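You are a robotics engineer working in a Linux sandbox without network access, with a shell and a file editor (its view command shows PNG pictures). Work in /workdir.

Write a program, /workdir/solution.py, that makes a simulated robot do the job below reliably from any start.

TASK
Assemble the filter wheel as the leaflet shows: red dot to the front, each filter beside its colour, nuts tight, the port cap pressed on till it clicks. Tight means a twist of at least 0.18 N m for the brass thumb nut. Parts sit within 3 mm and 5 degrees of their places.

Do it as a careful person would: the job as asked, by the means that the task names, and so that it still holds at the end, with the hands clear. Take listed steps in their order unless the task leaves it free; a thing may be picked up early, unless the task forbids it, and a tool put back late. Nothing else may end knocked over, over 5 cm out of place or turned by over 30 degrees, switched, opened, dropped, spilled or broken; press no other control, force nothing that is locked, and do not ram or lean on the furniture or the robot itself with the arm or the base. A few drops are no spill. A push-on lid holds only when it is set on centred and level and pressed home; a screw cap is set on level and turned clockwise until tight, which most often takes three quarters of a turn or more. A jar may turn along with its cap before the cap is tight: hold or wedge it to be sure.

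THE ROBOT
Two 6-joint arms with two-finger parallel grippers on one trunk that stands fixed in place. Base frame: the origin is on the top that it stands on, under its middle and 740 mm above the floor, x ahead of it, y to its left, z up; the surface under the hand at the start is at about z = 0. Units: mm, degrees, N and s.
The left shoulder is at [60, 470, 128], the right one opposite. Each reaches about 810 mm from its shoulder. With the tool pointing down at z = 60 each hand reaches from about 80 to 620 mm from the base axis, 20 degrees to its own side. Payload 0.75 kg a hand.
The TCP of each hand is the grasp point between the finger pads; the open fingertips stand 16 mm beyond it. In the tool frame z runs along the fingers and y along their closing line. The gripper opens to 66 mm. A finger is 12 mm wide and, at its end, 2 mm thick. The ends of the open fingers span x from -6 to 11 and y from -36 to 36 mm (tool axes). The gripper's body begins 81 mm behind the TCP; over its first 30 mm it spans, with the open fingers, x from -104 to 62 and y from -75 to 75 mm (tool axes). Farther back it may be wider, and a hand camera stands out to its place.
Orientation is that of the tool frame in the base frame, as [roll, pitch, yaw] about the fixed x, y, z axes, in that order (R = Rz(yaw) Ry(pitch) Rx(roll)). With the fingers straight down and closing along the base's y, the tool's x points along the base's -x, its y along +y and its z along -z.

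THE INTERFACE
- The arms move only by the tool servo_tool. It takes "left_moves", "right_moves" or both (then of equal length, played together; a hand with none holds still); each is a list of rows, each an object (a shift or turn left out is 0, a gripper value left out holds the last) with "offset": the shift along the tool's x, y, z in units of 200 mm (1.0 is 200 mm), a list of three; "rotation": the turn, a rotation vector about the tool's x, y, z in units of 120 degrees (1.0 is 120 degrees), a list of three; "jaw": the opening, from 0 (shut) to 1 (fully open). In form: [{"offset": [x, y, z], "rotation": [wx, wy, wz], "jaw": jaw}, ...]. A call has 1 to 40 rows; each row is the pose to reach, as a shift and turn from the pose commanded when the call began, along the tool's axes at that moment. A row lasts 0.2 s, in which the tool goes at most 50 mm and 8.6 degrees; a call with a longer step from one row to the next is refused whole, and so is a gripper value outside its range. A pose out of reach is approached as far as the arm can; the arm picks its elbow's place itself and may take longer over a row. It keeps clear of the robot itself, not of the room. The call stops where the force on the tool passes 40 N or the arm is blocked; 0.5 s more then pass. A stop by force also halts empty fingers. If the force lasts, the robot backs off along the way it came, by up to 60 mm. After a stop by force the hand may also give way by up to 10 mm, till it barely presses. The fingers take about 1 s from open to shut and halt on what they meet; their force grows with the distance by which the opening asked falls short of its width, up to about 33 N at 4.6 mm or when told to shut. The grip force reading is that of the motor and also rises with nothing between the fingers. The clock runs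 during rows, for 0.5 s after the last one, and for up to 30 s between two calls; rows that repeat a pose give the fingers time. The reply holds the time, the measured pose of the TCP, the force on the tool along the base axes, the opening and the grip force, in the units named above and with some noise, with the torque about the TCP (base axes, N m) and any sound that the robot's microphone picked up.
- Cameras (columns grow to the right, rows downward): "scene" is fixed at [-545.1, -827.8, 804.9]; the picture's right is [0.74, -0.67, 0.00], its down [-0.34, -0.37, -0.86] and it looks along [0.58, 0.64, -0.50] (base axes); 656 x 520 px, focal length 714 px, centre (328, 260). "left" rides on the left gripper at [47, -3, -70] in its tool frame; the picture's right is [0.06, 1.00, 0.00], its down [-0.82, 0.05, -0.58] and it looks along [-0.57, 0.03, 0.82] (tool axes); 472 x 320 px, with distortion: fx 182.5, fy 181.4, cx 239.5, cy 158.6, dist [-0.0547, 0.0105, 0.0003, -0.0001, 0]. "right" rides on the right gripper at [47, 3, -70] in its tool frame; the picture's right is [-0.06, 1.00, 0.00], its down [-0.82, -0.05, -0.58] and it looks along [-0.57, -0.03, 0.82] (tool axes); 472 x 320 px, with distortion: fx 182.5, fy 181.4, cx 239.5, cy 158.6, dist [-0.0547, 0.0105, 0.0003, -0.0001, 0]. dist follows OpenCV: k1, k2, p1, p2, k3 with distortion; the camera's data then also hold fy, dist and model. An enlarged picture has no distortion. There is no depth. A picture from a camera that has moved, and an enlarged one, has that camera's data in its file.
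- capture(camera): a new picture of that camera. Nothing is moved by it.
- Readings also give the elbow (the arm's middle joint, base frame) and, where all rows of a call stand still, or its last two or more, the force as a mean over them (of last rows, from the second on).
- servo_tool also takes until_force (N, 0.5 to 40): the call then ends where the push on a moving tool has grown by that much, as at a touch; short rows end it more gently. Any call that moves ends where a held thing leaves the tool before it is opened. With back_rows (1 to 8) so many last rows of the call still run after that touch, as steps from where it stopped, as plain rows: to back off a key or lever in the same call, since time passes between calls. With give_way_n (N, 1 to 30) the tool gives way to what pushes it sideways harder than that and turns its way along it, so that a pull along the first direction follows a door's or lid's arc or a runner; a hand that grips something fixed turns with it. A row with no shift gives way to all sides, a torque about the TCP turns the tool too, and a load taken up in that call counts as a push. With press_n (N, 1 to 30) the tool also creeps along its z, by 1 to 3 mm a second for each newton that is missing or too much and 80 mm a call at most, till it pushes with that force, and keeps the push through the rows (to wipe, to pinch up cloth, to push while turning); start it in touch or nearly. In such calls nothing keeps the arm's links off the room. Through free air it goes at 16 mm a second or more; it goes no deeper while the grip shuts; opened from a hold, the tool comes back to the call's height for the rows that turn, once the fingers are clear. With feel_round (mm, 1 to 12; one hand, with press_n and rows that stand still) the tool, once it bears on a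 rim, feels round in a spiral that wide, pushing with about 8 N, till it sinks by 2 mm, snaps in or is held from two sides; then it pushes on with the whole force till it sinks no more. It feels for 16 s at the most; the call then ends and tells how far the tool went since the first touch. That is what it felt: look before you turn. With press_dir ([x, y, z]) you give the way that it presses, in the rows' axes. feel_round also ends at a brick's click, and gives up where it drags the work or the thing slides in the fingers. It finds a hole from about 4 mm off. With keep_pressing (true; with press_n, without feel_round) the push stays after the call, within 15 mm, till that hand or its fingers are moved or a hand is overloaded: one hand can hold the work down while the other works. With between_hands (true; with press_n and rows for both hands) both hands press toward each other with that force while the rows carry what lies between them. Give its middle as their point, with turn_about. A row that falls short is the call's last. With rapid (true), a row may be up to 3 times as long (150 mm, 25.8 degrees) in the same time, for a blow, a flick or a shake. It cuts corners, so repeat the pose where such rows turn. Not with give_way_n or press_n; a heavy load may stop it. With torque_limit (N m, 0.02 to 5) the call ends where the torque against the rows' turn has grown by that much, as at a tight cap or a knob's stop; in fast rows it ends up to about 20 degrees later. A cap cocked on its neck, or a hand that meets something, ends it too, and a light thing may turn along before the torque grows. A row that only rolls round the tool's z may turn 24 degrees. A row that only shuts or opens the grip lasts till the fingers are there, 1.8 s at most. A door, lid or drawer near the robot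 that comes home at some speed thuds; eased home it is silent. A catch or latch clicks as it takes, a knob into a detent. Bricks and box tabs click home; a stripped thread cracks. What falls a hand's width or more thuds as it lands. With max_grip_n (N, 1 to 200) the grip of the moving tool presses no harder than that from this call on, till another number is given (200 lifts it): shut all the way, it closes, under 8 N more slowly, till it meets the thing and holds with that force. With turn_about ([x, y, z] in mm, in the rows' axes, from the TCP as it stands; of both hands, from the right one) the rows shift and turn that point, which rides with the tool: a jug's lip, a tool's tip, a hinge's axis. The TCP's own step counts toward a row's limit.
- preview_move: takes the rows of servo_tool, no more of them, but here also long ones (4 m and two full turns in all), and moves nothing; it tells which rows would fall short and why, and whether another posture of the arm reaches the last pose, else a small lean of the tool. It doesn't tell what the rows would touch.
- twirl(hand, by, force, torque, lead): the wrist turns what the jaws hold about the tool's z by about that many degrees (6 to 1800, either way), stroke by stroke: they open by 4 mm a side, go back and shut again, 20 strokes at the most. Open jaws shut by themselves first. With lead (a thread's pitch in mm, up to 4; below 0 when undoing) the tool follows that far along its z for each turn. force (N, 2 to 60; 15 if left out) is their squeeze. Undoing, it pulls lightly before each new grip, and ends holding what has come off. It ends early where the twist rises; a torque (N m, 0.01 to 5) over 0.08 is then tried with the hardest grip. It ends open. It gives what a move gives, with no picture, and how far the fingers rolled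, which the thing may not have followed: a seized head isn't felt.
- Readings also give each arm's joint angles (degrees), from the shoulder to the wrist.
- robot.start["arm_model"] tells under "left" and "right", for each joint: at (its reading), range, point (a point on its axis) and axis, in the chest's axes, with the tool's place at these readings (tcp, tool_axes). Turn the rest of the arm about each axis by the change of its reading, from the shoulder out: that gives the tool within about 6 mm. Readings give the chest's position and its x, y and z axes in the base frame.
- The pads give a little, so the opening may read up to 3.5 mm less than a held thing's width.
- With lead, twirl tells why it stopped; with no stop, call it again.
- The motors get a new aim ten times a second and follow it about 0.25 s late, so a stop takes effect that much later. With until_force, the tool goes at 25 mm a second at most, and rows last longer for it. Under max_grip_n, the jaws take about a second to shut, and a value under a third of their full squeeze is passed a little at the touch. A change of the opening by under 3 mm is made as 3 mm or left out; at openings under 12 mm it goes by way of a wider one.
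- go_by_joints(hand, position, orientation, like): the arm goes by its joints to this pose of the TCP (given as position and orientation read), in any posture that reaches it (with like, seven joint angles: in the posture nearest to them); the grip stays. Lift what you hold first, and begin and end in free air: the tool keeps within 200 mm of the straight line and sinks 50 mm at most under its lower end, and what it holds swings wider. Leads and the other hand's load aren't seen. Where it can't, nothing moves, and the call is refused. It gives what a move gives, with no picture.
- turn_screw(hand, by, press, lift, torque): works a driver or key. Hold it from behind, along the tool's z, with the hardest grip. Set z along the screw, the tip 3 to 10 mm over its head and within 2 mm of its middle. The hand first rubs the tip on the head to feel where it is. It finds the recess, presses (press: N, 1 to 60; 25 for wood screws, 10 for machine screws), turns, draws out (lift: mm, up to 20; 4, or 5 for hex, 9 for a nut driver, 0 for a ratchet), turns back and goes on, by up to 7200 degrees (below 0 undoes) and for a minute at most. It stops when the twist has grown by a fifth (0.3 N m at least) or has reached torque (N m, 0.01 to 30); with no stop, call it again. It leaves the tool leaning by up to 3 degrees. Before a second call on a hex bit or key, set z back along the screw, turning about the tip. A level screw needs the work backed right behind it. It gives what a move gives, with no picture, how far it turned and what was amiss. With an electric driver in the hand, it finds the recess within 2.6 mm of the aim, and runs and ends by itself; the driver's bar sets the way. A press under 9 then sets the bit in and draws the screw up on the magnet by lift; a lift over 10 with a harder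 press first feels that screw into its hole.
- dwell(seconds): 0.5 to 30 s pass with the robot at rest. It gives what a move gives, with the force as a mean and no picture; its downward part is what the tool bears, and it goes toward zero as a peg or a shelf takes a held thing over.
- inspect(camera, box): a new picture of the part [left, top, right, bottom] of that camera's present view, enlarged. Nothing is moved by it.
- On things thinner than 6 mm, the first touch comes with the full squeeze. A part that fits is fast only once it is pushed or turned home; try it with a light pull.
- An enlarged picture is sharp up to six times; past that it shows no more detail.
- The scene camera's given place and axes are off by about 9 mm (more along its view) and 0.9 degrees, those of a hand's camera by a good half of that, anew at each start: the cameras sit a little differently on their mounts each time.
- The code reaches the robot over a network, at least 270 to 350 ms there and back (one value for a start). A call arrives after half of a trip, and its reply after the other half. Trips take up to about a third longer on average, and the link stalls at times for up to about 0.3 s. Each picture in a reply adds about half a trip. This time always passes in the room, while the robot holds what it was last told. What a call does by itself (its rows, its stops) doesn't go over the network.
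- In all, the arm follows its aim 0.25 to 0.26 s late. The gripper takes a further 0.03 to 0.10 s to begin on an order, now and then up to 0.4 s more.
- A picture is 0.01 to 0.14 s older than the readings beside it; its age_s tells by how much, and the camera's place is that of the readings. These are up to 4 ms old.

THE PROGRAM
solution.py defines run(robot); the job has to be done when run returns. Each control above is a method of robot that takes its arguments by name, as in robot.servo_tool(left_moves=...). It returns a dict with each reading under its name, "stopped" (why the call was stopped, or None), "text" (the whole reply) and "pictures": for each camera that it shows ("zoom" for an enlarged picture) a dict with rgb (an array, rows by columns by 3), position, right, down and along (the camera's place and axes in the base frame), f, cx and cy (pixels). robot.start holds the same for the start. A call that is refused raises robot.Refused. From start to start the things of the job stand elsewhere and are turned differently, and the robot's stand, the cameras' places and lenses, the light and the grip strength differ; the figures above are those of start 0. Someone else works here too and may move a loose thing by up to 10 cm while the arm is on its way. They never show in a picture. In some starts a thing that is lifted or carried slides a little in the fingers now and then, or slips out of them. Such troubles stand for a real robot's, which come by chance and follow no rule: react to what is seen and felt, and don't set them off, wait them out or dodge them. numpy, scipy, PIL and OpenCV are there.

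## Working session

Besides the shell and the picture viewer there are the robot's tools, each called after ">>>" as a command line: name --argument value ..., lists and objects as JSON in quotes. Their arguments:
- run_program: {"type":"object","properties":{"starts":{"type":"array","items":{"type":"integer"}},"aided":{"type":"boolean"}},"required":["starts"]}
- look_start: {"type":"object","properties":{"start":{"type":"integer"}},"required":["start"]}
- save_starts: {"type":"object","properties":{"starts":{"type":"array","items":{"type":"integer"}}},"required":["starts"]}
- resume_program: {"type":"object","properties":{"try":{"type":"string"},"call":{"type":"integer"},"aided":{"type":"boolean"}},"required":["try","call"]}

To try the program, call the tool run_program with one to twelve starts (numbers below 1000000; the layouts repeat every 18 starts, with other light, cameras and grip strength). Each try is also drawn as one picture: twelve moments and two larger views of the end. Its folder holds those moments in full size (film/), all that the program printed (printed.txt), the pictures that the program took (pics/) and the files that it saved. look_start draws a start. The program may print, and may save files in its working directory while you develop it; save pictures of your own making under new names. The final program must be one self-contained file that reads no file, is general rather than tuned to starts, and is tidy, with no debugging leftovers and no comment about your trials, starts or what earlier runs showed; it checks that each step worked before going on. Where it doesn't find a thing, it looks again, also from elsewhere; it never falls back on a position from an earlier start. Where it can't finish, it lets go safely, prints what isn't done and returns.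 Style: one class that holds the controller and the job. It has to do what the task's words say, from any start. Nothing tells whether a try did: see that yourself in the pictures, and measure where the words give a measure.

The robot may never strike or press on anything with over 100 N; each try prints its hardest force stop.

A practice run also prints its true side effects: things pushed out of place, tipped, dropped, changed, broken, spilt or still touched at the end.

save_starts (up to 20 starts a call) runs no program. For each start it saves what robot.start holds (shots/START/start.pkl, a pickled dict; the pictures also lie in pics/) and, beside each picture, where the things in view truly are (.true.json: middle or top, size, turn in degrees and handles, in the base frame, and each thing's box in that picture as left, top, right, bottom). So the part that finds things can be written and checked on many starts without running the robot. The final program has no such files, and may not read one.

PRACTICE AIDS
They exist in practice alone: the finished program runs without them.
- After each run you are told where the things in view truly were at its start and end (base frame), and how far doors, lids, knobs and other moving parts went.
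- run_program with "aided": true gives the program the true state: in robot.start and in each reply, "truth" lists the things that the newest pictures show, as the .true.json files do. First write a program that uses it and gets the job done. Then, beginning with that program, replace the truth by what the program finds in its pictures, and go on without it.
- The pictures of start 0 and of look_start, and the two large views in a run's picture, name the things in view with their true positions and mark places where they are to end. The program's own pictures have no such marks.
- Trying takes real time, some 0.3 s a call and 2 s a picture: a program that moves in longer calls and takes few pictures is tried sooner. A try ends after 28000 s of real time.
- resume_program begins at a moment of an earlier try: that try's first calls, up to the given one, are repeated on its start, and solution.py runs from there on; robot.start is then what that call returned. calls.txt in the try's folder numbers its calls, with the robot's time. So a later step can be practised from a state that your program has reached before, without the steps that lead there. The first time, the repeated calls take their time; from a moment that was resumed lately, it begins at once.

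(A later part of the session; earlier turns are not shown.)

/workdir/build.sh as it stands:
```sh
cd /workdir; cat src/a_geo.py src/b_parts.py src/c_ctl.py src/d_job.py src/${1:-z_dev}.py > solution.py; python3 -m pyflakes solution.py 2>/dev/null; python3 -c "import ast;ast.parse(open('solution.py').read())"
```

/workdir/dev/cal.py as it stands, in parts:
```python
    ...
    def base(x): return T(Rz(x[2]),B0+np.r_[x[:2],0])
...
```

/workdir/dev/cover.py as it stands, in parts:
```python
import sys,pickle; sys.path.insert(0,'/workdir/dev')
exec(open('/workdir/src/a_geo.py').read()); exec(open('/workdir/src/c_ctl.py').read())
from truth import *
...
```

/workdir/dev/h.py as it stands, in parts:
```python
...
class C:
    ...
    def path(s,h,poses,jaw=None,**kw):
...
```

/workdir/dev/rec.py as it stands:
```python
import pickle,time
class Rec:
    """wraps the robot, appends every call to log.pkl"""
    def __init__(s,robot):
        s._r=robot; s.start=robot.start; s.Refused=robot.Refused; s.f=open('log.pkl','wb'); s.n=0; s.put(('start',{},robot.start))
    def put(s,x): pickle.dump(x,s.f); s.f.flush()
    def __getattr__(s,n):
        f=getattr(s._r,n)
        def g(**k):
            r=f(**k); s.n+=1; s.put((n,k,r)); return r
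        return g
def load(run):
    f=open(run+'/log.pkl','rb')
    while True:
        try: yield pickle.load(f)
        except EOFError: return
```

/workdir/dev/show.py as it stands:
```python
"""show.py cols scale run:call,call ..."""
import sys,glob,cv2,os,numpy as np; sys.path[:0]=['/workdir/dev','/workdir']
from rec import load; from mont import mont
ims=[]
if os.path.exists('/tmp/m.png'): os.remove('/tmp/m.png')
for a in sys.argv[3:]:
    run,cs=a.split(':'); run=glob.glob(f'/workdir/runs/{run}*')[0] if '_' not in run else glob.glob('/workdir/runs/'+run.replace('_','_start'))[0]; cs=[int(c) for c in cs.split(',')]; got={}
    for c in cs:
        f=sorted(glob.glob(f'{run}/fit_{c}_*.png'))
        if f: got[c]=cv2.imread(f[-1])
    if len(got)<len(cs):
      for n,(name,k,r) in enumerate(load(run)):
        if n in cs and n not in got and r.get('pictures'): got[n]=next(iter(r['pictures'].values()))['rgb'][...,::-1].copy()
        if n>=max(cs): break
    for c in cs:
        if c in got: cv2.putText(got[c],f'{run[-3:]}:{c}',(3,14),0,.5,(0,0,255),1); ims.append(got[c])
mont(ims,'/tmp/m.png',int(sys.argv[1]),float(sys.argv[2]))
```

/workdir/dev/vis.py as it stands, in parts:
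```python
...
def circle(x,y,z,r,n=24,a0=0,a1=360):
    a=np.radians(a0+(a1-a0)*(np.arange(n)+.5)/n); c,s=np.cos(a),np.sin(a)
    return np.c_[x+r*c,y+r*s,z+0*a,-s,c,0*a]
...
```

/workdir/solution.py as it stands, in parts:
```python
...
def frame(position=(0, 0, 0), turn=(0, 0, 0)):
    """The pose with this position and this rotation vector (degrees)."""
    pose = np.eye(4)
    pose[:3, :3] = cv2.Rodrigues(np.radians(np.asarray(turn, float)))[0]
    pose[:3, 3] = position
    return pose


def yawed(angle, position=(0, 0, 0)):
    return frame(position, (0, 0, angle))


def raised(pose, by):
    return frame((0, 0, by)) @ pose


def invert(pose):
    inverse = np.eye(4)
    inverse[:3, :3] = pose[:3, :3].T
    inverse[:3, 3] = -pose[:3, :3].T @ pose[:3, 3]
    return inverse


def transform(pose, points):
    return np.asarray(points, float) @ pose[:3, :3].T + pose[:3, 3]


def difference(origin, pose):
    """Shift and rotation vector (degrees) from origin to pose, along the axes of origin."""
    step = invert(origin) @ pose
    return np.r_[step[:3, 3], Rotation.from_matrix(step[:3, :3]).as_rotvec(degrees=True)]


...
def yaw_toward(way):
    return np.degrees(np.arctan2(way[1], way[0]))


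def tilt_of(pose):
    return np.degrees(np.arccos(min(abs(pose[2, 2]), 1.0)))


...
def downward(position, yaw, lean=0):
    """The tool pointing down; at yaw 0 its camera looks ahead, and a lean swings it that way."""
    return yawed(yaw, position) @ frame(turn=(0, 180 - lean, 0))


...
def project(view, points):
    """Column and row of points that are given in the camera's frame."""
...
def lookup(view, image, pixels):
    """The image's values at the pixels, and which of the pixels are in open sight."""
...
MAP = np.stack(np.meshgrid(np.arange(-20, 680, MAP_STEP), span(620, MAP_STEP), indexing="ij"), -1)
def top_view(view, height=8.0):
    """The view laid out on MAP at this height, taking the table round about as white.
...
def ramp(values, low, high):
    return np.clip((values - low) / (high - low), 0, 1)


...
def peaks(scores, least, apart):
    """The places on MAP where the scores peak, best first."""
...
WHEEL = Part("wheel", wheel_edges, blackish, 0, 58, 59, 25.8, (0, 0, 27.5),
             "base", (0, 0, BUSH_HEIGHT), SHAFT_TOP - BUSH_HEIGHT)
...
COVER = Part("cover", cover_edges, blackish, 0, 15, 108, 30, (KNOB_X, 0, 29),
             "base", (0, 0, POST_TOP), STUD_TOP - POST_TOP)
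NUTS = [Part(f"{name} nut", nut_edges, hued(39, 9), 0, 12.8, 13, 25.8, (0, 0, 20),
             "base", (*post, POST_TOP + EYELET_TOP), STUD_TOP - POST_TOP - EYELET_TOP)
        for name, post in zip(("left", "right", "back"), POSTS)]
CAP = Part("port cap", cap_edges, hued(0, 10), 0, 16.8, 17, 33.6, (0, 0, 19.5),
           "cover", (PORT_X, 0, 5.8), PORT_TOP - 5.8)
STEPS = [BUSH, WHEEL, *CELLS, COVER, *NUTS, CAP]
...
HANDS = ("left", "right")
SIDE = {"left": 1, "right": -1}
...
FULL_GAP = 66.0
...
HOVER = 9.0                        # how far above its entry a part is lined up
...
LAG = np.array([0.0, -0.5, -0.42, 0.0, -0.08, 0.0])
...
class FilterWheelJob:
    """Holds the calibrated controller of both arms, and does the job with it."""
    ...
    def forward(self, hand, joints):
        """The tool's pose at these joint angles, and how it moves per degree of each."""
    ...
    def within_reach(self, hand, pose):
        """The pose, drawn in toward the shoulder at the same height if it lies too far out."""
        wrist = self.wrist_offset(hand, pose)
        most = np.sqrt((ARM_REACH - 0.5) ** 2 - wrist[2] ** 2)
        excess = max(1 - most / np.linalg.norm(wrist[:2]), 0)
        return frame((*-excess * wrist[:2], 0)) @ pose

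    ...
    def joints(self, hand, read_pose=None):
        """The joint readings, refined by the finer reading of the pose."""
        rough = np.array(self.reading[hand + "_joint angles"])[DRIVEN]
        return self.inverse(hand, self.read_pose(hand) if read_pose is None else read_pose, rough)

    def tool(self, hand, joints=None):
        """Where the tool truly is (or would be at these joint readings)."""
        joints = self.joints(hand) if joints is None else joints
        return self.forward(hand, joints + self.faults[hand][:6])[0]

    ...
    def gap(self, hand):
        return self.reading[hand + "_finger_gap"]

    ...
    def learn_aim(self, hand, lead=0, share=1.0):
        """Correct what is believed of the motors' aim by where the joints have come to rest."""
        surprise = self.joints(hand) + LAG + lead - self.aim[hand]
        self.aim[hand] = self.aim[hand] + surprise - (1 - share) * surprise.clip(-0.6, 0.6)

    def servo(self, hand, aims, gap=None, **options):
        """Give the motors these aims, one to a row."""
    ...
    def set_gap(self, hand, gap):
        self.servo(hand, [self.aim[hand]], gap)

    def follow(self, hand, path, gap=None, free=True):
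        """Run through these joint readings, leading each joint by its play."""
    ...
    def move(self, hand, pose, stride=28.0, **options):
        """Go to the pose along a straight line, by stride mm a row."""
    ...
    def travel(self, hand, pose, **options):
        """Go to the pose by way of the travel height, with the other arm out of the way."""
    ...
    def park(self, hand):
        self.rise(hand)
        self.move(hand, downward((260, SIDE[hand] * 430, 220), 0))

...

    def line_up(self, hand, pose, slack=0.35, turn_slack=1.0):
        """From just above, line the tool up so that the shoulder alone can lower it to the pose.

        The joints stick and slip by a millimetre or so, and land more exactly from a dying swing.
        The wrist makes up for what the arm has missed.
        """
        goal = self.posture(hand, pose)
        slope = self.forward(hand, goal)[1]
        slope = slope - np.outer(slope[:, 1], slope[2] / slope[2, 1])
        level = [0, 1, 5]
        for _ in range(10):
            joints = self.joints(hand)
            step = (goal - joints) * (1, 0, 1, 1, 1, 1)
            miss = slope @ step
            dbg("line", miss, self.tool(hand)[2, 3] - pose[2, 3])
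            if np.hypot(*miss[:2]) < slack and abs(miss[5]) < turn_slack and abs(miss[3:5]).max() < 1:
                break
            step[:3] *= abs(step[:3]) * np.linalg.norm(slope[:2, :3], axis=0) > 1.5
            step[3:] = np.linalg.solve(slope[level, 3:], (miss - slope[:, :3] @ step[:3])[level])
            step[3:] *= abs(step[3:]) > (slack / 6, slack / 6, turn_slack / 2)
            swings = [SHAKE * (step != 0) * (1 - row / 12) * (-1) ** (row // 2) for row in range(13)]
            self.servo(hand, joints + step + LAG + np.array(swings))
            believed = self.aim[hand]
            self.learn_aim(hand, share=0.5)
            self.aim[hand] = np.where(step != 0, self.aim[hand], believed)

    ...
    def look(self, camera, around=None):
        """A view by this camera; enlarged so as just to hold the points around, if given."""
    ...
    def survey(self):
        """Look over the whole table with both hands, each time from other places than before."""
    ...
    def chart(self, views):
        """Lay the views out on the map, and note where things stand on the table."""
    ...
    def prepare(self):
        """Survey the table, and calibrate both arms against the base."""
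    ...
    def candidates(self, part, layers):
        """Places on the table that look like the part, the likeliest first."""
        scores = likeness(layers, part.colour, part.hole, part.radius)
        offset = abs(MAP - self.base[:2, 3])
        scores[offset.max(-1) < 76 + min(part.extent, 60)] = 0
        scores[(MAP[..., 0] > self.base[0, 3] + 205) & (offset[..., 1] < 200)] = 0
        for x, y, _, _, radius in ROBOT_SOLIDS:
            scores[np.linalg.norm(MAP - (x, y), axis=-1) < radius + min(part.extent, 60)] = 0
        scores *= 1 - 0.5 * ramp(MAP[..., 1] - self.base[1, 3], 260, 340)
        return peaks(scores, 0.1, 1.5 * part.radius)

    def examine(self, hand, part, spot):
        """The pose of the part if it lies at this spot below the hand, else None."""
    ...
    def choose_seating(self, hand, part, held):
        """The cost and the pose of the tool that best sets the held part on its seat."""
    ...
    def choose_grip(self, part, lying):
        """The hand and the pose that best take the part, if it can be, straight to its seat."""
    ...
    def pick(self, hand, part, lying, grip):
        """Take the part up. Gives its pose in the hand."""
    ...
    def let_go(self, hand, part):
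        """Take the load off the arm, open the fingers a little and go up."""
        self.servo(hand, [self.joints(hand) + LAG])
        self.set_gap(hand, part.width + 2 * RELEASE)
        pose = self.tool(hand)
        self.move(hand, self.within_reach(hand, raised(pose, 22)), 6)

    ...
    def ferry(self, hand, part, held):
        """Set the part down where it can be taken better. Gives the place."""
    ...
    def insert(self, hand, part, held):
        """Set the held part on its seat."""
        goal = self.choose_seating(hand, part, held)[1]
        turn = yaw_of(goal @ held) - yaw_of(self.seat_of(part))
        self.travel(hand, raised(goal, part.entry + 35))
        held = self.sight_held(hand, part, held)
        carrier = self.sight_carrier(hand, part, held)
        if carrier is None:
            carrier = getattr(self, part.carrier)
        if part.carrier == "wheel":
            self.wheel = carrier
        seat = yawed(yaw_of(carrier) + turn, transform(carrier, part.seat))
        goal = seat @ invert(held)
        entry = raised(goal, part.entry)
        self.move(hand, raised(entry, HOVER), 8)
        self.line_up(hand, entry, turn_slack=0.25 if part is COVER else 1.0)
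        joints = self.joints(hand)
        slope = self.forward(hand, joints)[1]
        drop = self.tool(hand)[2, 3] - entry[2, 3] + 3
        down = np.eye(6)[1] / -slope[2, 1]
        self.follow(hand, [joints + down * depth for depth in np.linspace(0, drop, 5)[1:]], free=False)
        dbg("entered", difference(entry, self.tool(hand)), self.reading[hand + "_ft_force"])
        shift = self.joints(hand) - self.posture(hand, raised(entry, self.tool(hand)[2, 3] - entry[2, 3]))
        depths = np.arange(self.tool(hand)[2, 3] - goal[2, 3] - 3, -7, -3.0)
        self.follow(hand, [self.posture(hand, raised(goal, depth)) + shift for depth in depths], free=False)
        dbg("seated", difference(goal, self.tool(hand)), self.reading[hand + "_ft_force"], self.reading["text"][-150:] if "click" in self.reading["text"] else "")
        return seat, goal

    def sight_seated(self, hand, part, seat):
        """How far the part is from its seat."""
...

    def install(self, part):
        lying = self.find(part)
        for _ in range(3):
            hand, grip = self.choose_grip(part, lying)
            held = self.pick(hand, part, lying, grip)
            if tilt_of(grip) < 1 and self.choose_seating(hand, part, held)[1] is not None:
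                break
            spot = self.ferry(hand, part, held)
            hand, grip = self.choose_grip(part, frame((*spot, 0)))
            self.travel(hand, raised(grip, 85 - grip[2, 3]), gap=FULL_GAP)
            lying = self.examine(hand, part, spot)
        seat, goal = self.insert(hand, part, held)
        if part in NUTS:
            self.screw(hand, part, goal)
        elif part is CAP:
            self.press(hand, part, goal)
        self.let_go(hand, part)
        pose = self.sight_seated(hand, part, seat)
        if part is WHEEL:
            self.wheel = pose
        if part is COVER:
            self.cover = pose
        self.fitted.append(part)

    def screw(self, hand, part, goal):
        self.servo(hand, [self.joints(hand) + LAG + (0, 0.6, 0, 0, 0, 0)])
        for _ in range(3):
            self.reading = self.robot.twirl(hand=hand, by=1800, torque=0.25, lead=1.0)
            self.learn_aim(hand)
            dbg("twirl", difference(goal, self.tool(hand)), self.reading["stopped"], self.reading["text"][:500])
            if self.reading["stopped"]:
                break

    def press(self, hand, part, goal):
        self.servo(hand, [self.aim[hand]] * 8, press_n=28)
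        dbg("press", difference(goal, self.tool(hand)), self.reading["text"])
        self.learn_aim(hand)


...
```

View /tmp/m.png

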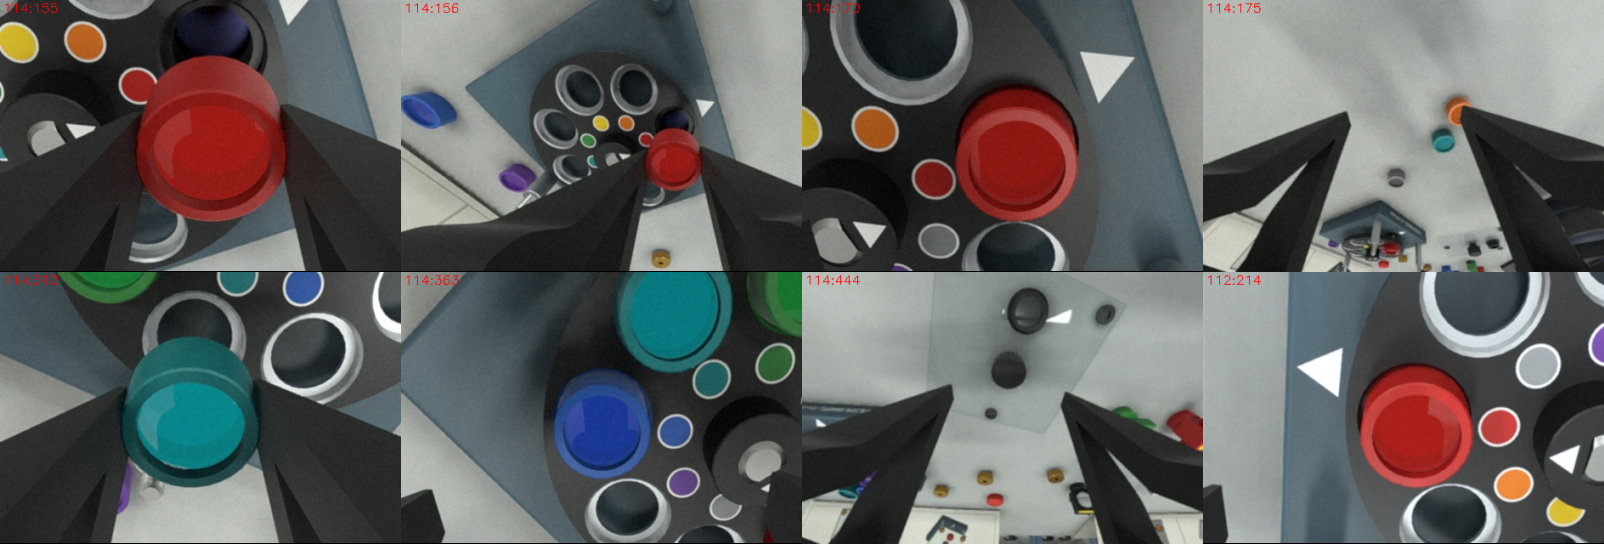

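```bash
cd /workdir && cat > dev/ed.py <<'E'
import re
def sub(p,a,b,n=1):
    p='/workdir/src/'+p+'.py'; s=open(p).read(); assert s.count(a)>=1,(p,a); assert n!=1 or s.count(a)==1,(p,a,s.count(a)); open(p,'w').write(s.replace(a,b))
def method(p,name,new):
    """replace a method or function (up to the next def / section mark at its level)"""
    p='/workdir/src/'+p+'.py'; s=open(p).read()
    m=re.search(r'^( *)def '+name+r'\(',s,re.M); ind=m.group(1)
    e=re.search(r'^ {0,%d}[^ \n]'%len(ind),s[s.index('\n',m.end()):],re.M)
    end=len(s) if e is None else s.index('\n',m.end())+e.start()
    tail=s[end:]; gap='' if not tail else '\n' if ind else '\n\n'
    open(p,'w').write(s[:m.start()]+(new.strip('\n')+'\n'+gap if new.strip() else '')+tail)
E
cat > src/z_dev.py <<'E'


import os, sys, pickle, time, traceback; sys.path.insert(0, '/workdir/dev')
from rec import Rec, load
LOG = open('dbg.txt', 'w'); J = None; RESUME = None
def dbg(*a):
    np.set_printoptions(precision=2, suppress=True, linewidth=200)
    print(f"[{J.robot.n} t{J.reading['clock']:.0f}]", *[f"{x:.2f}" if isinstance(x, (float, np.floating)) else x for x in a], file=LOG, flush=True)
_fit = fit; FITS = open('fits.pkl', 'wb')
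def fit(view, shape, pose, spread, *a, **k):
    out = _fit(view, shape, pose, spread, *a, **k)
    who = sys._getframe(1).f_code.co_name
    if who not in ('sight_base', 'sight_fingers'):
        seen = invert(view['pose']) @ out[0]; im = view['rgb'][..., ::-1].copy(); px = project(view, transform(seen, shape(invert(seen)[:3, 3])[:, :3]))
        for p, c in zip(px, lookup(view, view['blind'], px)[1]):
            if c: cv2.circle(im, tuple(int(v) for v in p.round()), 1, (0, 255, 0), -1)
        cv2.imwrite(f'fit_{J.robot.n}_{who}.png', im)
        loc = sys._getframe(1).f_locals
        pickle.dump((J.robot.n, who, getattr(loc.get('part'), 'name', None), {k: v for k, v in view.items() if k != 'pixels'}, pose, out[:2], {k: v for k, v in loc.items() if isinstance(v, np.ndarray) and v.shape == (4, 4)}), FITS); FITS.flush()
    return out
def snap(name):
    d = {k: v for k, v in J.__dict__.items() if k not in ('robot', 'reading', 'fitted')}
    d['fitted'] = [p.name for p in J.fitted]; d['layers'] = [[np.float16(x) for x in l] for l in d['layers']] if not J.fitted else None
    pickle.dump(d, open(f'state_{J.robot.n}.pkl', 'wb')); dbg('==== ' + name)
_install = FilterWheelJob.install
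def install(self, part, *a, **k):
    snap(part.name); return _install(self, part, *a, **k)
FilterWheelJob.install = install
def run(robot):
    global J
    try:
        if RESUME:
            import glob
            folder, call = RESUME; J = FilterWheelJob.__new__(FilterWheelJob); J.__dict__.update(pickle.load(open(f'{folder}/state_{call}.pkl', 'rb')))
            first = min(glob.glob(folder + '/state_*.pkl'), key=lambda f: int(f.split('_')[-1][:-4]))
            J.layers = [[np.float32(x) for x in l] for l in pickle.load(open(first, 'rb'))['layers']]
            J.fitted = [p for p in STEPS if p.name in J.fitted]; J.robot = Rec(robot); J.robot.n = call
            for n, (_, _, r) in enumerate(load(folder)):
                if n == 0: J.robot.start = r
                if 'left_position' in r: J.reading = r
                if n == call: break
        else:
            J = FilterWheelJob(Rec(robot)); J.prepare()
        EXPERIMENT(J)
    except Exception:
        dbg(traceback.format_exc()); print(traceback.format_exc()[-200:])
    print(len(J.fitted), 'cpu', round(time.process_time()))
def EXPERIMENT(J):
    for part in STEPS[len(J.fitted):]: J.install(part)
    for h in HANDS: J.park(h)
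E
python3 - <<'E'
import sys; sys.path.insert(0,'dev'); from ed import *
sub('c_ctl','''        level = [0, 1, 5]
        for _ in range(10):''','''        level = [0, 1, 5]
        self.follow(hand, np.linspace(self.joints(hand), goal - HOVER * self.dip(hand, goal), 5)[1:])
        for _ in range(8):''')
sub('c_ctl','''    def line_up(self, hand, pose, slack=0.35,''','''    def dip(self, hand, joints):
        """The turn of the shoulder that lowers the tool by a millimetre."""
        return np.eye(6)[1] / -self.forward(hand, joints)[1][2, 1]

    def line_up(self, hand, pose, slack=0.55,''')
sub('d_job','''        self.move(hand, raised(entry, HOVER), 8)
''','''        self.move(hand, self.within_reach(hand, raised(entry, 2 * HOVER)), 10)
''')
sub('d_job','''        slope = self.forward(hand, joints)[1]
        drop = self.tool(hand)[2, 3] - entry[2, 3] + 3
        down = np.eye(6)[1] / -slope[2, 1]
''','''        drop = self.tool(hand)[2, 3] - entry[2, 3] + 3
        down = self.dip(hand, joints)
''')
sub('d_job','''np.arange(self.tool(hand)[2, 3] - goal[2, 3] - 3, -7, -3.0)''','''np.linspace(self.tool(hand)[2, 3] - goal[2, 3], -3, int(part.entry / 4) + 3)[1:]''')
method('d_job','find','''
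    def find(self, part, hint=None):
        """Find the part on the table and measure it from close by; the hint is tried first."""
        for attempt in range(3):
            if attempt:
                self.chart(self.survey())
            spots = self.candidates(part, self.layers)[:3]
            spots = spots if hint is None or attempt else [hint, *spots]
            widened = False
            while spots:
                spot = spots.pop(0)
                choice = self.choose_grip(part, frame((spot[0] - part.grip[0], spot[1], 0)))
                if choice is None:
                    continue
                hand, grip = choice
                self.travel(hand, raised(grip, 85 - grip[2, 3]), gap=FULL_GAP)
                pose = self.examine(hand, part, spot)
                if pose is not None:
                    return pose
                if not widened:
                    spots, widened = self.look_round(hand, part, spot) + spots, True
        raise RuntimeError(f"the {part.name} is not to be found")

    def look_round(self, hand, part, spot):
        """Places near the spot that look like the part, seen afresh from higher up."""
        layers = []
        yaw = yaw_toward(spot - self.shoulder[hand][:2])
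        for back in (110, 30):
            over = transform(yawed(yaw, (*spot, 220)), (-back, 0, 0))
            over[0] = max(over[0], 170)
            self.travel(hand, downward(over, yaw))
            layers.append(top_view(self.look(hand)))
        near = [other for other in self.candidates(part, layers) if np.linalg.norm(other - spot) < 160]
        dbg("round", spot, near)
        return near[:2]
''')
sub('d_job','''        scores *= 1 - 0.5 * ramp(MAP[..., 1] - self.base[1, 3], 260, 340)
        return peaks(scores, 0.1, 1.5 * part.radius)''','''        scores[(MAP[..., 0] > self.base[0, 3] + 205) & (MAP[..., 1] > self.base[1, 3] + 370)] = 0
        scores *= 1 - 0.5 * ramp(MAP[..., 1] - self.base[1, 3], 260, 340)
        return peaks(scores, max(0.1, 0.4 * scores.max()), 1.5 * part.radius)''')
method('d_job','install','''
    def install(self, part):
        hint = None
        for attempt in range(6):
            lying = self.find(part, hint)
            hand, grip = self.choose_grip(part, lying)
            try:
                held = self.pick(hand, part, lying, grip)
                if tilt_of(grip) > 1 or self.choose_seating(hand, part, held)[1] is None:
                    hint = self.ferry(hand, part, held)
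                    continue
                seat, goal = self.insert(hand, part, held)
                break
            except RuntimeError as trouble:
                dbg("TROUBLE", trouble, self.tool(hand)[:3, 3], self.gap(hand))
                hint = self.tool(hand)[:2, 3]
        else:
            raise RuntimeError("tries")
        if part in NUTS:
            self.screw(hand, part, goal)
        elif part is CAP:
            self.press(hand, part, goal)
        self.let_go(hand, part)
        pose = self.sight_seated(hand, part, seat)
        if part is WHEEL:
            self.wheel = pose
        if part is COVER:
            self.cover = pose
        self.fitted.append(part)
''')
sub('d_job','''self.reading["text"][:500])''','''news(self.reading))''')
sub('d_job','''self.reading["text"])
''','''news(self.reading))
''')
sub('d_job','''self.reading["text"][-150:] if "click" in self.reading["text"] else "")''','''news(self.reading))''')
sub('z_dev','''_fit = fit;''','''def news(r): return ' | '.join(l for l in r['text'].split('\\n') if not l.startswith(('left_', 'right_', 'clock', 'chest')))
_fit = fit;''')
E
sh build.sh; echo "RESUME=('/workdir/runs/014_start114',431)" >> solution.py
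```

```text
(no output)
```

>>> resume_program --try "014_start114" --call 431

```text
start 114: the program ran to its end; ended at 1806 s after 349 calls; force stops 0; side effects: none; picture: runs/015_start114/film.png
truly, at the start (base frame, mm): thrust bush middle [318.0, -403.0, 5.0], turned 159.0 degrees; pocket wheel middle [289.0, -253.0, 11.0], turned -165.0 degrees; red filter cell middle [446.0, -291.0, 8.0], turned -171.0 degrees; orange filter cell middle [87.0, -238.0, 8.0], turned -10.0 degrees; yellow filter cell middle [400.0, -288.0, 8.0], turned -179.0 degrees; green filter cell middle [271.0, -395.0, 8.0], turned 148.0 degrees; teal filter cell middle [87.0, -161.0, 8.0], turned 173.0 degrees; blue filter cell middle [442.0, -105.0, 8.0], turned 37.0 degrees; purple filter cell middle [432.0, -28.0, 8.0], turned 21.0 degrees; grey filter cell middle [170.0, -137.0, 8.0], turned -96.0 degrees; clear wheel cover middle [167.0, 178.0, 13.0], turned -105.0 degrees; brass thumb nut middle [415.0, 72.0, 7.0], turned 13.0 degrees; brass thumb nut middle [363.0, 154.0, 7.0], turned -117.0 degrees; brass thumb nut middle [349.0, 269.0, 7.0], turned -104.0 degrees; port cap middle [447.0, 173.0, 6.0], turned -63.0 degrees; beam splitter head middle [310.0, 405.0, 21.0], turned -90.0 degrees
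truly, at the end (base frame, mm): pocket wheel middle [305.0, -25.0, 47.0], turned -96.0 degrees; red filter cell middle [263.0, -21.0, 46.0], turned -104.0 degrees; orange filter cell middle [272.0, -51.0, 46.0], turned 44.0 degrees; yellow filter cell middle [300.0, -67.0, 46.0], turned 145.0 degrees; green filter cell middle [331.0, -58.0, 46.0], turned -168.0 degrees; teal filter cell middle [347.0, -30.0, 46.0], turned 95.0 degrees; blue filter cell middle [337.0, 1.0, 46.0], turned 119.0 degrees; purple filter cell middle [309.0, 16.0, 46.0], turned -40.0 degrees; grey filter cell middle [278.0, 7.0, 46.0], turned -165.0 degrees; clear wheel cover middle [306.0, -25.0, 75.0], turned -90.0 degrees; brass thumb nut middle [243.0, -87.0, 73.0], turned -94.0 degrees; brass thumb nut middle [243.0, 37.0, 73.0], turned -41.0 degrees; brass thumb nut middle [158.0, 75.0, 13.0], turned -102.0 degrees; diode laser head middle [224.0, 405.0, 21.0], turned -90.0 degrees; beam splitter head middle [310.0, 405.0, 21.0], turned -90.0 degrees; beam splitter head middle [310.0, 325.0, 21.0], turned -90.0 degrees
 1142, in install
    lying = self.find(part, hint)
  File "solution.py", line 941, in find
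    raise RuntimeError(f"the {part.name} is not to be found")
RuntimeError: the back nut is not to be found

13 cpu 20
```

```bash
cd /workdir && cut -c1-420 runs/015_start114/dbg.txt | grep -v -E '^ |arrive' | head -90
```

```text
[431 t817] ==== cover
[438 t830] examine cover [132. 188.] 0.95 0.31 [132.98 186.63   1.54] 168.34
[444 t840] round [132. 188.] [array([132., 190.]), array([178., 174.])]
[448 t846] examine cover [132. 190.] 0.95 0.32 [132.92 186.52   1.39] 168.26
[454 t854] examine cover [178. 174.] 0.96 0.50 [170.31 176.67   1.21] -12.21
[460 t862] examine cover [176. 176.] 0.95 0.83 [170.78 177.27  -0.33] -14.43
[464 t870] gripped 29.20
[466 t873] TROUBLE the left arm was stopped: stopped in row 4 (left hand): the held thing left the tool; the commanded pose is now the measured one [177.39 176.28 112.39] 0.00
[472 t880] examine cover [177.39 176.28] 0.95 0.63 [172.66 179.09  -0.48] -13.56
[476 t888] gripped 29.20
[480 t894] held 0.84 [-0.5  -0.21  0.42 -0.07  0.14 -0.65] [ 7.12 -0.33 27.78]
[481 t894] carrier base 0.45 [-0.12 -0.47 -0.23 -0.09  0.08 -0.06]
[483 t899] line [ 0.47 -0.38  0.   -0.25 -0.11 -0.1 ] 2.84
[484 t902] line [ 1.   -0.66  0.   -0.06 -0.04 -0.1 ] -0.48
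[485 t906] line [-0.24 -0.57  0.   -0.22  0.1  -0.1 ] 2.66
[486 t909] line [ 0.74 -1.23  0.   -0.32 -0.03 -0.09] 1.42
[487 t913] line [ 0.16 -0.37  0.   -0.12  0.1  -0.  ] 2.67
[488 t914] entered [ 0.93  0.39  1.46  0.01 -0.03  0.01] [0.0, -0.6, -1.3]
[489 t916] seated [ 0.84  0.66 -0.86  0.62 -0.19  0.04] [6.7, -11.9, 4.4] left joints allow a turn about the tool's z of: [230.0, -110.0]
[494 t922] check 0.87 [-0.64  0.14  0.29 -0.02 -0.02 -0.02]
[494 t922] ==== left nut
[498 t927] examine left nut [370. 154.] 0.97 0.91 [368.01 152.91  -0.28] 0.00
[502 t934] gripped 25.00
[507 t941] held 0.88 [ 0.34 -0.54 -1.35  0.87 -0.06 -0.  ] [-1.43 -0.01 21.3 ]
[508 t941] carrier base 0.75 [ 0.39  0.45  0.19 -0.03  0.04 -0.2 ]
[510 t945] line [-1.43 -1.08  0.   -0.03 -0.14 -0.03] 6.92
[511 t949] line [-0.73 -0.97  0.   -0.01 -0.14  0.17] 6.72
[512 t952] line [ 0.19 -0.51  0.   -0.09 -0.28  0.16] 7.72
[513 t954] entered [-0.34 -0.26  1.39  0.27  0.07  0.16] [-1.0, 2.4, 0.9]
[514 t956] seated [-2.    0.29 -3.77  0.23 -0.74  0.1 ] [1.1, 0.3, 11.3] left joints allow a turn about the tool's z of: [170.0, -170.0]
[516 t1025] twirl [ -1.11   0.91  -4.86  -0.5   -0.18 148.29] None fingers rolled: 571.0 | strokes: 7
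[517 t1086] twirl [ -0.35   0.22  -0.02  -0.13  -0.22 146.49] None fingers rolled: 900.0 | strokes: 6
[518 t1151] twirl [ -2.37   0.09  -4.31  -0.29  -0.28 152.98] None fingers rolled: 601.0 | strokes: 6
[523 t1157] check 0.80 [ 0.02  0.92  1.04  1.3   0.78 -0.  ]
[523 t1157] ==== right nut
[529 t1169] examine right nut [370. 154.] no colour
[535 t1177] round [370. 154.] [array([424.,  72.]), array([358., 268.])]
[539 t1181] examine right nut [424.  72.] 0.97 0.92 [420.11  71.07  -0.36] -0.00
[547 t1196] gripped 24.60
[549 t1200] free 0.87 [183.62  73.23  20.29]
[552 t1206] held 0.76 [ 1.19  0.   -1.65  0.36  0.37 -0.  ] [-2.56 -0.05 21.93]
[564 t1229] examine right nut [184.  72.] 0.97 0.79 [183.47  71.64  -0.59] -0.00
[570 t1240] gripped 25.00
[575 t1247] held 0.76 [ 0.04  0.05  0.19 -0.35  0.18 -0.  ] [-0.22 -0.07 19.91]
[576 t1247] carrier base 0.82 [ 0.15 -0.12 -0.01  0.1   0.01  0.08]
[578 t1251] line [ 0.7  -0.41  0.   -0.21  0.09  0.03] 8.55
[579 t1254] line [-0.51 -0.53  0.   -0.18  0.52  0.01] 8.26
[580 t1258] line [ 0.29 -0.53  0.   -0.26  0.34  0.22] 8.22
[581 t1262] line [ 0.69 -0.43  0.   -0.12  0.39  0.32] 8.23
[582 t1265] line [ 1.5  -1.02  0.   -0.32 -0.08 -0.07] 8.30
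[583 t1268] line [ 0.49  0.16  0.   -0.11  0.26 -0.28] 7.98
[584 t1270] entered [-0.14  0.3   0.34  0.33 -0.28 -0.32] [0.7, -0.5, 2.0]
[585 t1272] seated [-0.97  0.1  -3.64  0.37 -0.96 -0.66] [0.1, -0.4, 11.5] right joints allow a turn about the tool's z of: [180.0, -170.0]
[587 t1342] twirl [ -0.02  -0.46   1.43  -0.81  -0.99 155.04] None fingers rolled: 1060.0 | strokes: 7
[588 t1404] twirl [ -0.18   0.61   1.76  -0.67  -0.87 152.45] None fingers rolled: 900.0 | strokes: 6
[589 t1460] twirl [-4.81 19.04  2.13 -0.32  0.51 99.76] the twist at the wrist rose to the torque asked for fingers rolled: 367.0 | strokes: 5 | stopped: the twist at the wrist rose to the torque asked for
[594 t1466] check 0.71 [ 0.46 -0.44  0.52 -0.97 -0.29 -0.  ]
[594 t1466] ==== back nut
[600 t1478] examine back nut [370. 154.] no colour
[606 t1486] round [370. 154.] [array([358., 268.])]
[610 t1490] examine back nut [358. 268.] 0.97 0.88 [354.69 268.15  -0.62] -0.00
[614 t1497] gripped 25.00
[616 t1501] free 0.95 [183.92  72.28  19.17]
[619 t1506] held 0.84 [ 0.31 -1.38 -1.79  0.51  0.11 -0.  ] [-1.72 -0.16 20.97]
[631 t1528] examine back nut [184.  72.] 0.97 0.81 [182.88  72.31  -0.39] -0.00
[639 t1541] gripped 25.00
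[641 t1545] TROUBLE the right arm was stopped: stopped in row 4 (right hand): the held thing left the tool; the commanded pose is now the measured one [182.34  71.27 113.67] 0.00
[647 t1552] examine back nut [182.34  71.27] 0.64 0.28 [163.87  75.83   0.32] 0.00
[653 t1560] round [182.34  71.27] [array([160.,  76.]), array([276.,  64.])]
[657 t1564] examine back nut [160.  76.] 0.75 0.33 [158.42  75.42   0.01] 0.00
[663 t1577] examine back nut [276.  64.] no colour
[669 t1590] examine back nut [370. 154.] no colour
[674 t1598] examine back nut [422.  72.] no colour
[679 t1606] examine back nut [356. 268.] no colour
[711 t1669] examine back nut [164.  72.] 0.73 0.31 [157.99  75.73   0.06] 0.00
[717 t1678] round [164.  72.] [array([160.,  76.]), array([276.,  64.])]
[721 t1682] examine back nut [160.  76.] 0.75 0.34 [158.18  75.32   0.49] 0.00
[727 t1695] examine back nut [276.  64.] no colour
[764 t1780] examine back nut [160.  74.] 0.73 0.40 [158.4   75.53   0.21] 0.00
[770 t1788] round [160.  74.] [array([160.,  76.]), array([276.,  64.])]
[774 t1792] examine back nut [160.  76.] 0.73 0.34 [158.49  75.64  -0.01] -0.00
[780 t1805] examine back nut [276.  64.] no colour
[780 t1805] Traceback (most recent call last):
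RuntimeError: the back nut is not to be found
```

```bash
cd /workdir && python3 dev/show.py 4 0.85 015_114:480,481,494,507,523,594,657,472; python3 - <<'E'
import sys; sys.path.insert(0,'/workdir/dev')
from rec import load
for n,(name,k,r) in enumerate(load('/workdir/runs/015_start114')):
    n+=431
    if n in (514,515,516,517,518,519,585,587,588,589,640,641,465,466,477,478):
        h='left' if n<560 else 'right'
        print(n,name,r['clock'],r[h+'_finger_gap'],r[h+'_position'],r[h+'_ft_torque'],r[h+'_joint angles'][-1],r[h+'_gripper_force'],len(k.get(h+'_moves',[])),[l for l in r['text'].split('\n') if not l.startswith(('left_', 'right_', 'clock', 'chest'))])
E
```

```text
465 servo_tool 871.4 29.2 [175.2, 183.1, 48.7] [-0.18, -0.05, 0.03] 48.8 20.8 4 ["left joints allow a turn about the tool's z of: [220.0, -120.0]"]
466 servo_tool 873.4 0.0 [174.9, 182.6, 113.9] [0.15, 0.03, 0.01] 49.1 16.7 5 ["left joints allow a turn about the tool's z of: [220.0, -120.0]", 'stopped in row 4 (left hand): the held thing left the tool; the commanded pose is now the measured one']
477 servo_tool 889.8 29.2 [176.1, 184.8, 47.9] [-0.18, -0.03, 0.04] 49.4 20.7 4 ["left joints allow a turn about the tool's z of: [220.0, -120.0]"]
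478 servo_tool 891.6 29.2 [174.5, 185.1, 136.3] [-0.11, -0.11, 0.0] 49.7 21.2 5 ["left joints allow a turn about the tool's z of: [220.0, -120.0]"]
514 servo_tool 955.7 25.0 [247.0, 42.4, 92.0] [0.22, -0.11, -0.02] -3.0 21.0 5 ["left joints allow a turn about the tool's z of: [170.0, -170.0]"]
515 servo_tool 956.8 25.0 [247.1, 42.4, 92.0] [-0.06, -0.17, -0.02] -3.0 21.4 1 ["left joints allow a turn about the tool's z of: [170.0, -170.0]"]
516 twirl 1024.6 65.9 [247.2, 43.5, 93.1] [-0.17, 0.0, 0.05] -151.1 0.1 0 ['fingers rolled: 571.0', 'strokes: 7']
517 twirl 1085.9 39.0 [246.2, 43.8, 88.3] [-0.14, -0.11, -0.03] -149.3 0.1 0 ['fingers rolled: 900.0', 'strokes: 6']
518 twirl 1151.1 58.9 [247.0, 42.0, 92.6] [0.15, 0.08, -0.01] -155.7 0.0 0 ['fingers rolled: 601.0', 'strokes: 6']
519 servo_tool 1152.1 58.9 [247.0, 42.0, 92.6] [0.16, 0.11, -0.02] -155.7 0.1 1 ["left joints allow a turn about the tool's z of: [20.0, -330.0]"]
585 servo_tool 1271.9 25.0 [243.6, -95.8, 91.2] [-0.21, 0.09, 0.08] -4.4 20.9 5 ["right joints allow a turn about the tool's z of: [180.0, -170.0]"]
587 twirl 1342.2 58.9 [243.8, -96.9, 86.1] [0.1, -0.09, 0.03] 151.4 0.0 0 ['fingers rolled: 1060.0', 'strokes: 7']
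588 twirl 1404.0 39.0 [242.9, -96.3, 85.8] [-0.07, -0.03, 0.02] 148.9 0.1 0 ['fingers rolled: 900.0', 'strokes: 6']
589 twirl 1460.2 59.3 [228.3, -84.5, 85.8] [-0.07, -0.02, 0.08] 97.8 0.1 0 ['fingers rolled: 367.0', 'strokes: 5', 'stopped: the twist at the wrist rose to the torque asked for']
640 servo_tool 1542.9 25.0 [182.2, 61.6, 37.9] [0.17, -0.08, -0.02] -14.6 21.1 4 ["right joints allow a turn about the tool's z of: [190.0, -160.0]"]
641 servo_tool 1545.0 0.0 [181.9, 61.4, 117.4] [-0.01, -0.06, -0.02] -14.6 13.3 5 ["right joints allow a turn about the tool's z of: [190.0, -160.0]", 'stopped in row 4 (right hand): the held thing left the tool; the commanded pose is now the measured one']
```

View /tmp/m.png

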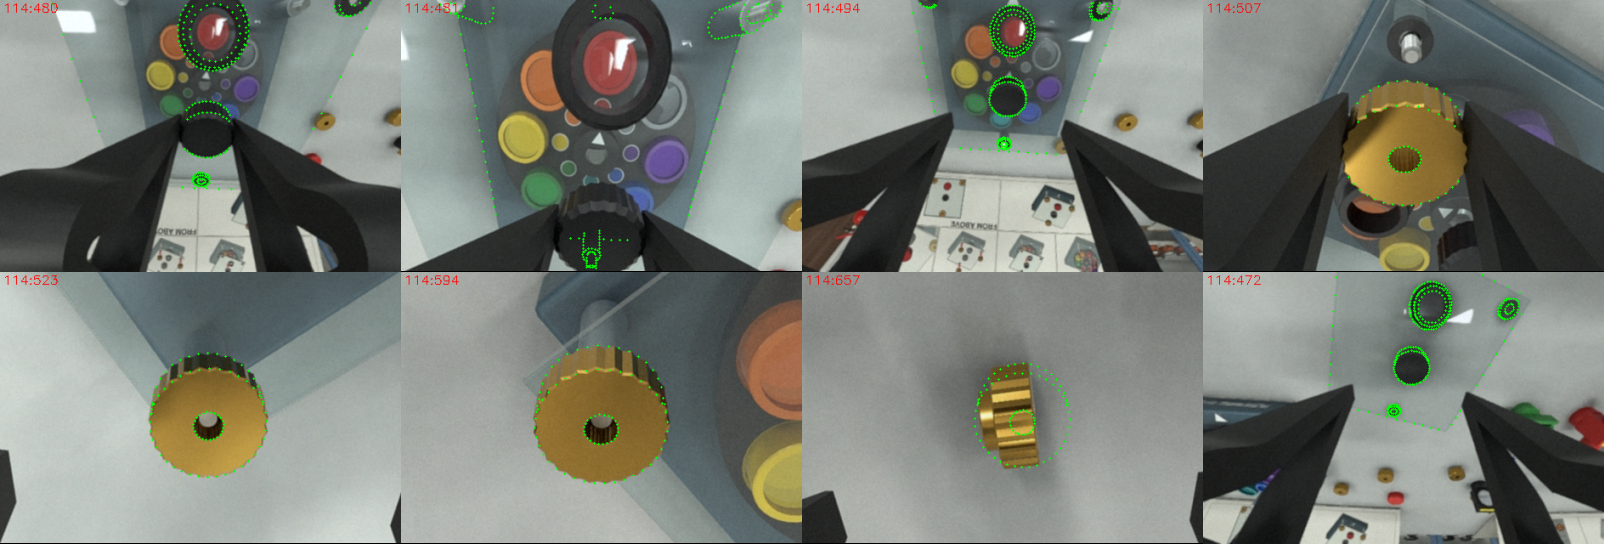

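```bash
cd /workdir && python3 - <<'E'
import sys; sys.path.insert(0,'dev'); from ed import *
sub('z_dev','''            first = min(glob.glob(folder + '/state_*.pkl'), key=lambda f: int(f.split('_')[-1][:-4]))
''','''            root = [f for f in sorted(glob.glob('/workdir/runs/*_' + folder.split('_')[-1])) if f <= folder and 'bush' in open(f + '/dbg.txt').readline()][-1]
            first = min(glob.glob(root + '/state_*.pkl'), key=lambda f: int(f.split('_')[-1][:-4]))
''')
sub('z_dev','''            for n, (_, _, r) in enumerate(load(folder)):
                if n == 0: J.robot.start = r
''','''            J.robot.start = next(load(root))[2]
            for n, (_, _, r) in enumerate(load(folder), 0 if folder == root else int(open(folder + '/dbg.txt').readline()[1:].split()[0])):
''')
E
sh build.sh; cat >> solution.py <<'E'
RESUME=('/workdir/runs/015_start114',494)
def screw(self,hand,part,goal):
    def roll(by,step=20,**k):
        n=int(np.ceil(abs(by)/step)); rows=[{"rotation":[0,0,by*(i+1)/n/120]} for i in range(n)]
        self.reading=self.robot.servo_tool(**{hand+'_moves':rows},**k); self.aim[hand]=self.aim[hand]-SIDE[hand]*by*np.eye(6)[5]
        if self.reading['stopped']: self.learn_aim(hand)
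    self.servo(hand,[self.joints(hand)+LAG])
    tot=0
    for stroke in range(8):
        self.set_gap(hand,part.width+9)
        roll(self.joints(hand)[5]*SIDE[hand]-150); self.set_gap(hand,0)
        for k in range(6):
            q=self.joints(hand)[5]; roll(50,10,torque_limit=0.3); tot+=abs(self.joints(hand)[5]-q)
            dbg('roll',round(tot),round(self.aim[hand][5]-self.joints(hand)[5],2),self.reading[hand+'_ft_torque'][2],self.reading[hand+'_ft_force'],self.gap(hand),difference(goal,self.tool(hand))[:3],self.reading['stopped'] or '', [l for l in news(self.reading).split('|') if 'allow' not in l and 'stopped' not in l])
            if self.reading['stopped']: break
        if self.reading['stopped']: break
    for k in range(7):
        roll(1.5); dbg('creep',round(self.joints(hand)[5],2),round(self.aim[hand][5]-self.joints(hand)[5],2),self.reading[hand+'_ft_torque'][2],self.gap(hand),[l for l in news(self.reading).split('|') if 'allow' not in l])
FilterWheelJob.screw=screw
def EXPERIMENT(J):
    J.install(NUTS[0]); J.fitted+=NUTS[1:]; J.install(CAP)
E
```

```text
(no output)
```

>>> resume_program --try "015_start114" --call 494

```text
start 114: the program ran to its end; ended at 1154 s after 137 calls; force stops 0; side effects: none; picture: runs/016_start114/film.png
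truly, at the start (base frame, mm): thrust bush middle [318.0, -403.0, 5.0], turned 159.0 degrees; pocket wheel middle [289.0, -253.0, 11.0], turned -165.0 degrees; red filter cell middle [446.0, -291.0, 8.0], turned -171.0 degrees; orange filter cell middle [87.0, -238.0, 8.0], turned -10.0 degrees; yellow filter cell middle [400.0, -288.0, 8.0], turned -179.0 degrees; green filter cell middle [271.0, -395.0, 8.0], turned 148.0 degrees; teal filter cell middle [87.0, -161.0, 8.0], turned 173.0 degrees; blue filter cell middle [442.0, -105.0, 8.0], turned 37.0 degrees; purple filter cell middle [432.0, -28.0, 8.0], turned 21.0 degrees; grey filter cell middle [170.0, -137.0, 8.0], turned -96.0 degrees; clear wheel cover middle [167.0, 178.0, 13.0], turned -105.0 degrees; brass thumb nut middle [415.0, 72.0, 7.0], turned 13.0 degrees; brass thumb nut middle [363.0, 154.0, 7.0], turned -117.0 degrees; brass thumb nut middle [349.0, 269.0, 7.0], turned -104.0 degrees; port cap middle [447.0, 173.0, 6.0], turned -63.0 degrees; beam splitter head middle [310.0, 405.0, 21.0], turned -90.0 degrees
truly, at the end (base frame, mm): pocket wheel middle [305.0, -25.0, 47.0], turned -97.0 degrees; orange filter cell middle [271.0, -51.0, 46.0], turned 43.0 degrees; yellow filter cell middle [300.0, -66.0, 46.0], turned 144.0 degrees; green filter cell middle [330.0, -58.0, 46.0], turned -169.0 degrees; teal filter cell middle [346.0, -30.0, 46.0], turned 94.0 degrees; blue filter cell middle [338.0, 1.0, 46.0], turned 118.0 degrees; purple filter cell middle [309.0, 16.0, 46.0], turned -41.0 degrees; grey filter cell middle [279.0, 8.0, 46.0], turned -159.0 degrees; clear wheel cover middle [167.0, 174.0, 13.0], turned -102.0 degrees; brass thumb nut middle [415.0, 72.0, 7.0],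 turned 13.0 degrees; brass thumb nut middle [243.0, 37.0, 73.0], turned -60.0 degrees; brass thumb nut middle [349.0, 269.0, 7.0], turned -104.0 degrees; port cap middle [262.0, -21.0, 50.0], turned -105.0 degrees; filter wheel leaflet middle [599.0, -25.0, 133.0], turned -90.0 degrees; screen clip middle [225.0, 320.0, 13.0], turned -90.0 degrees; beam splitter head middle [310.0, 325.0, 21.0], turned -90.0 degrees
15 cpu 3
```

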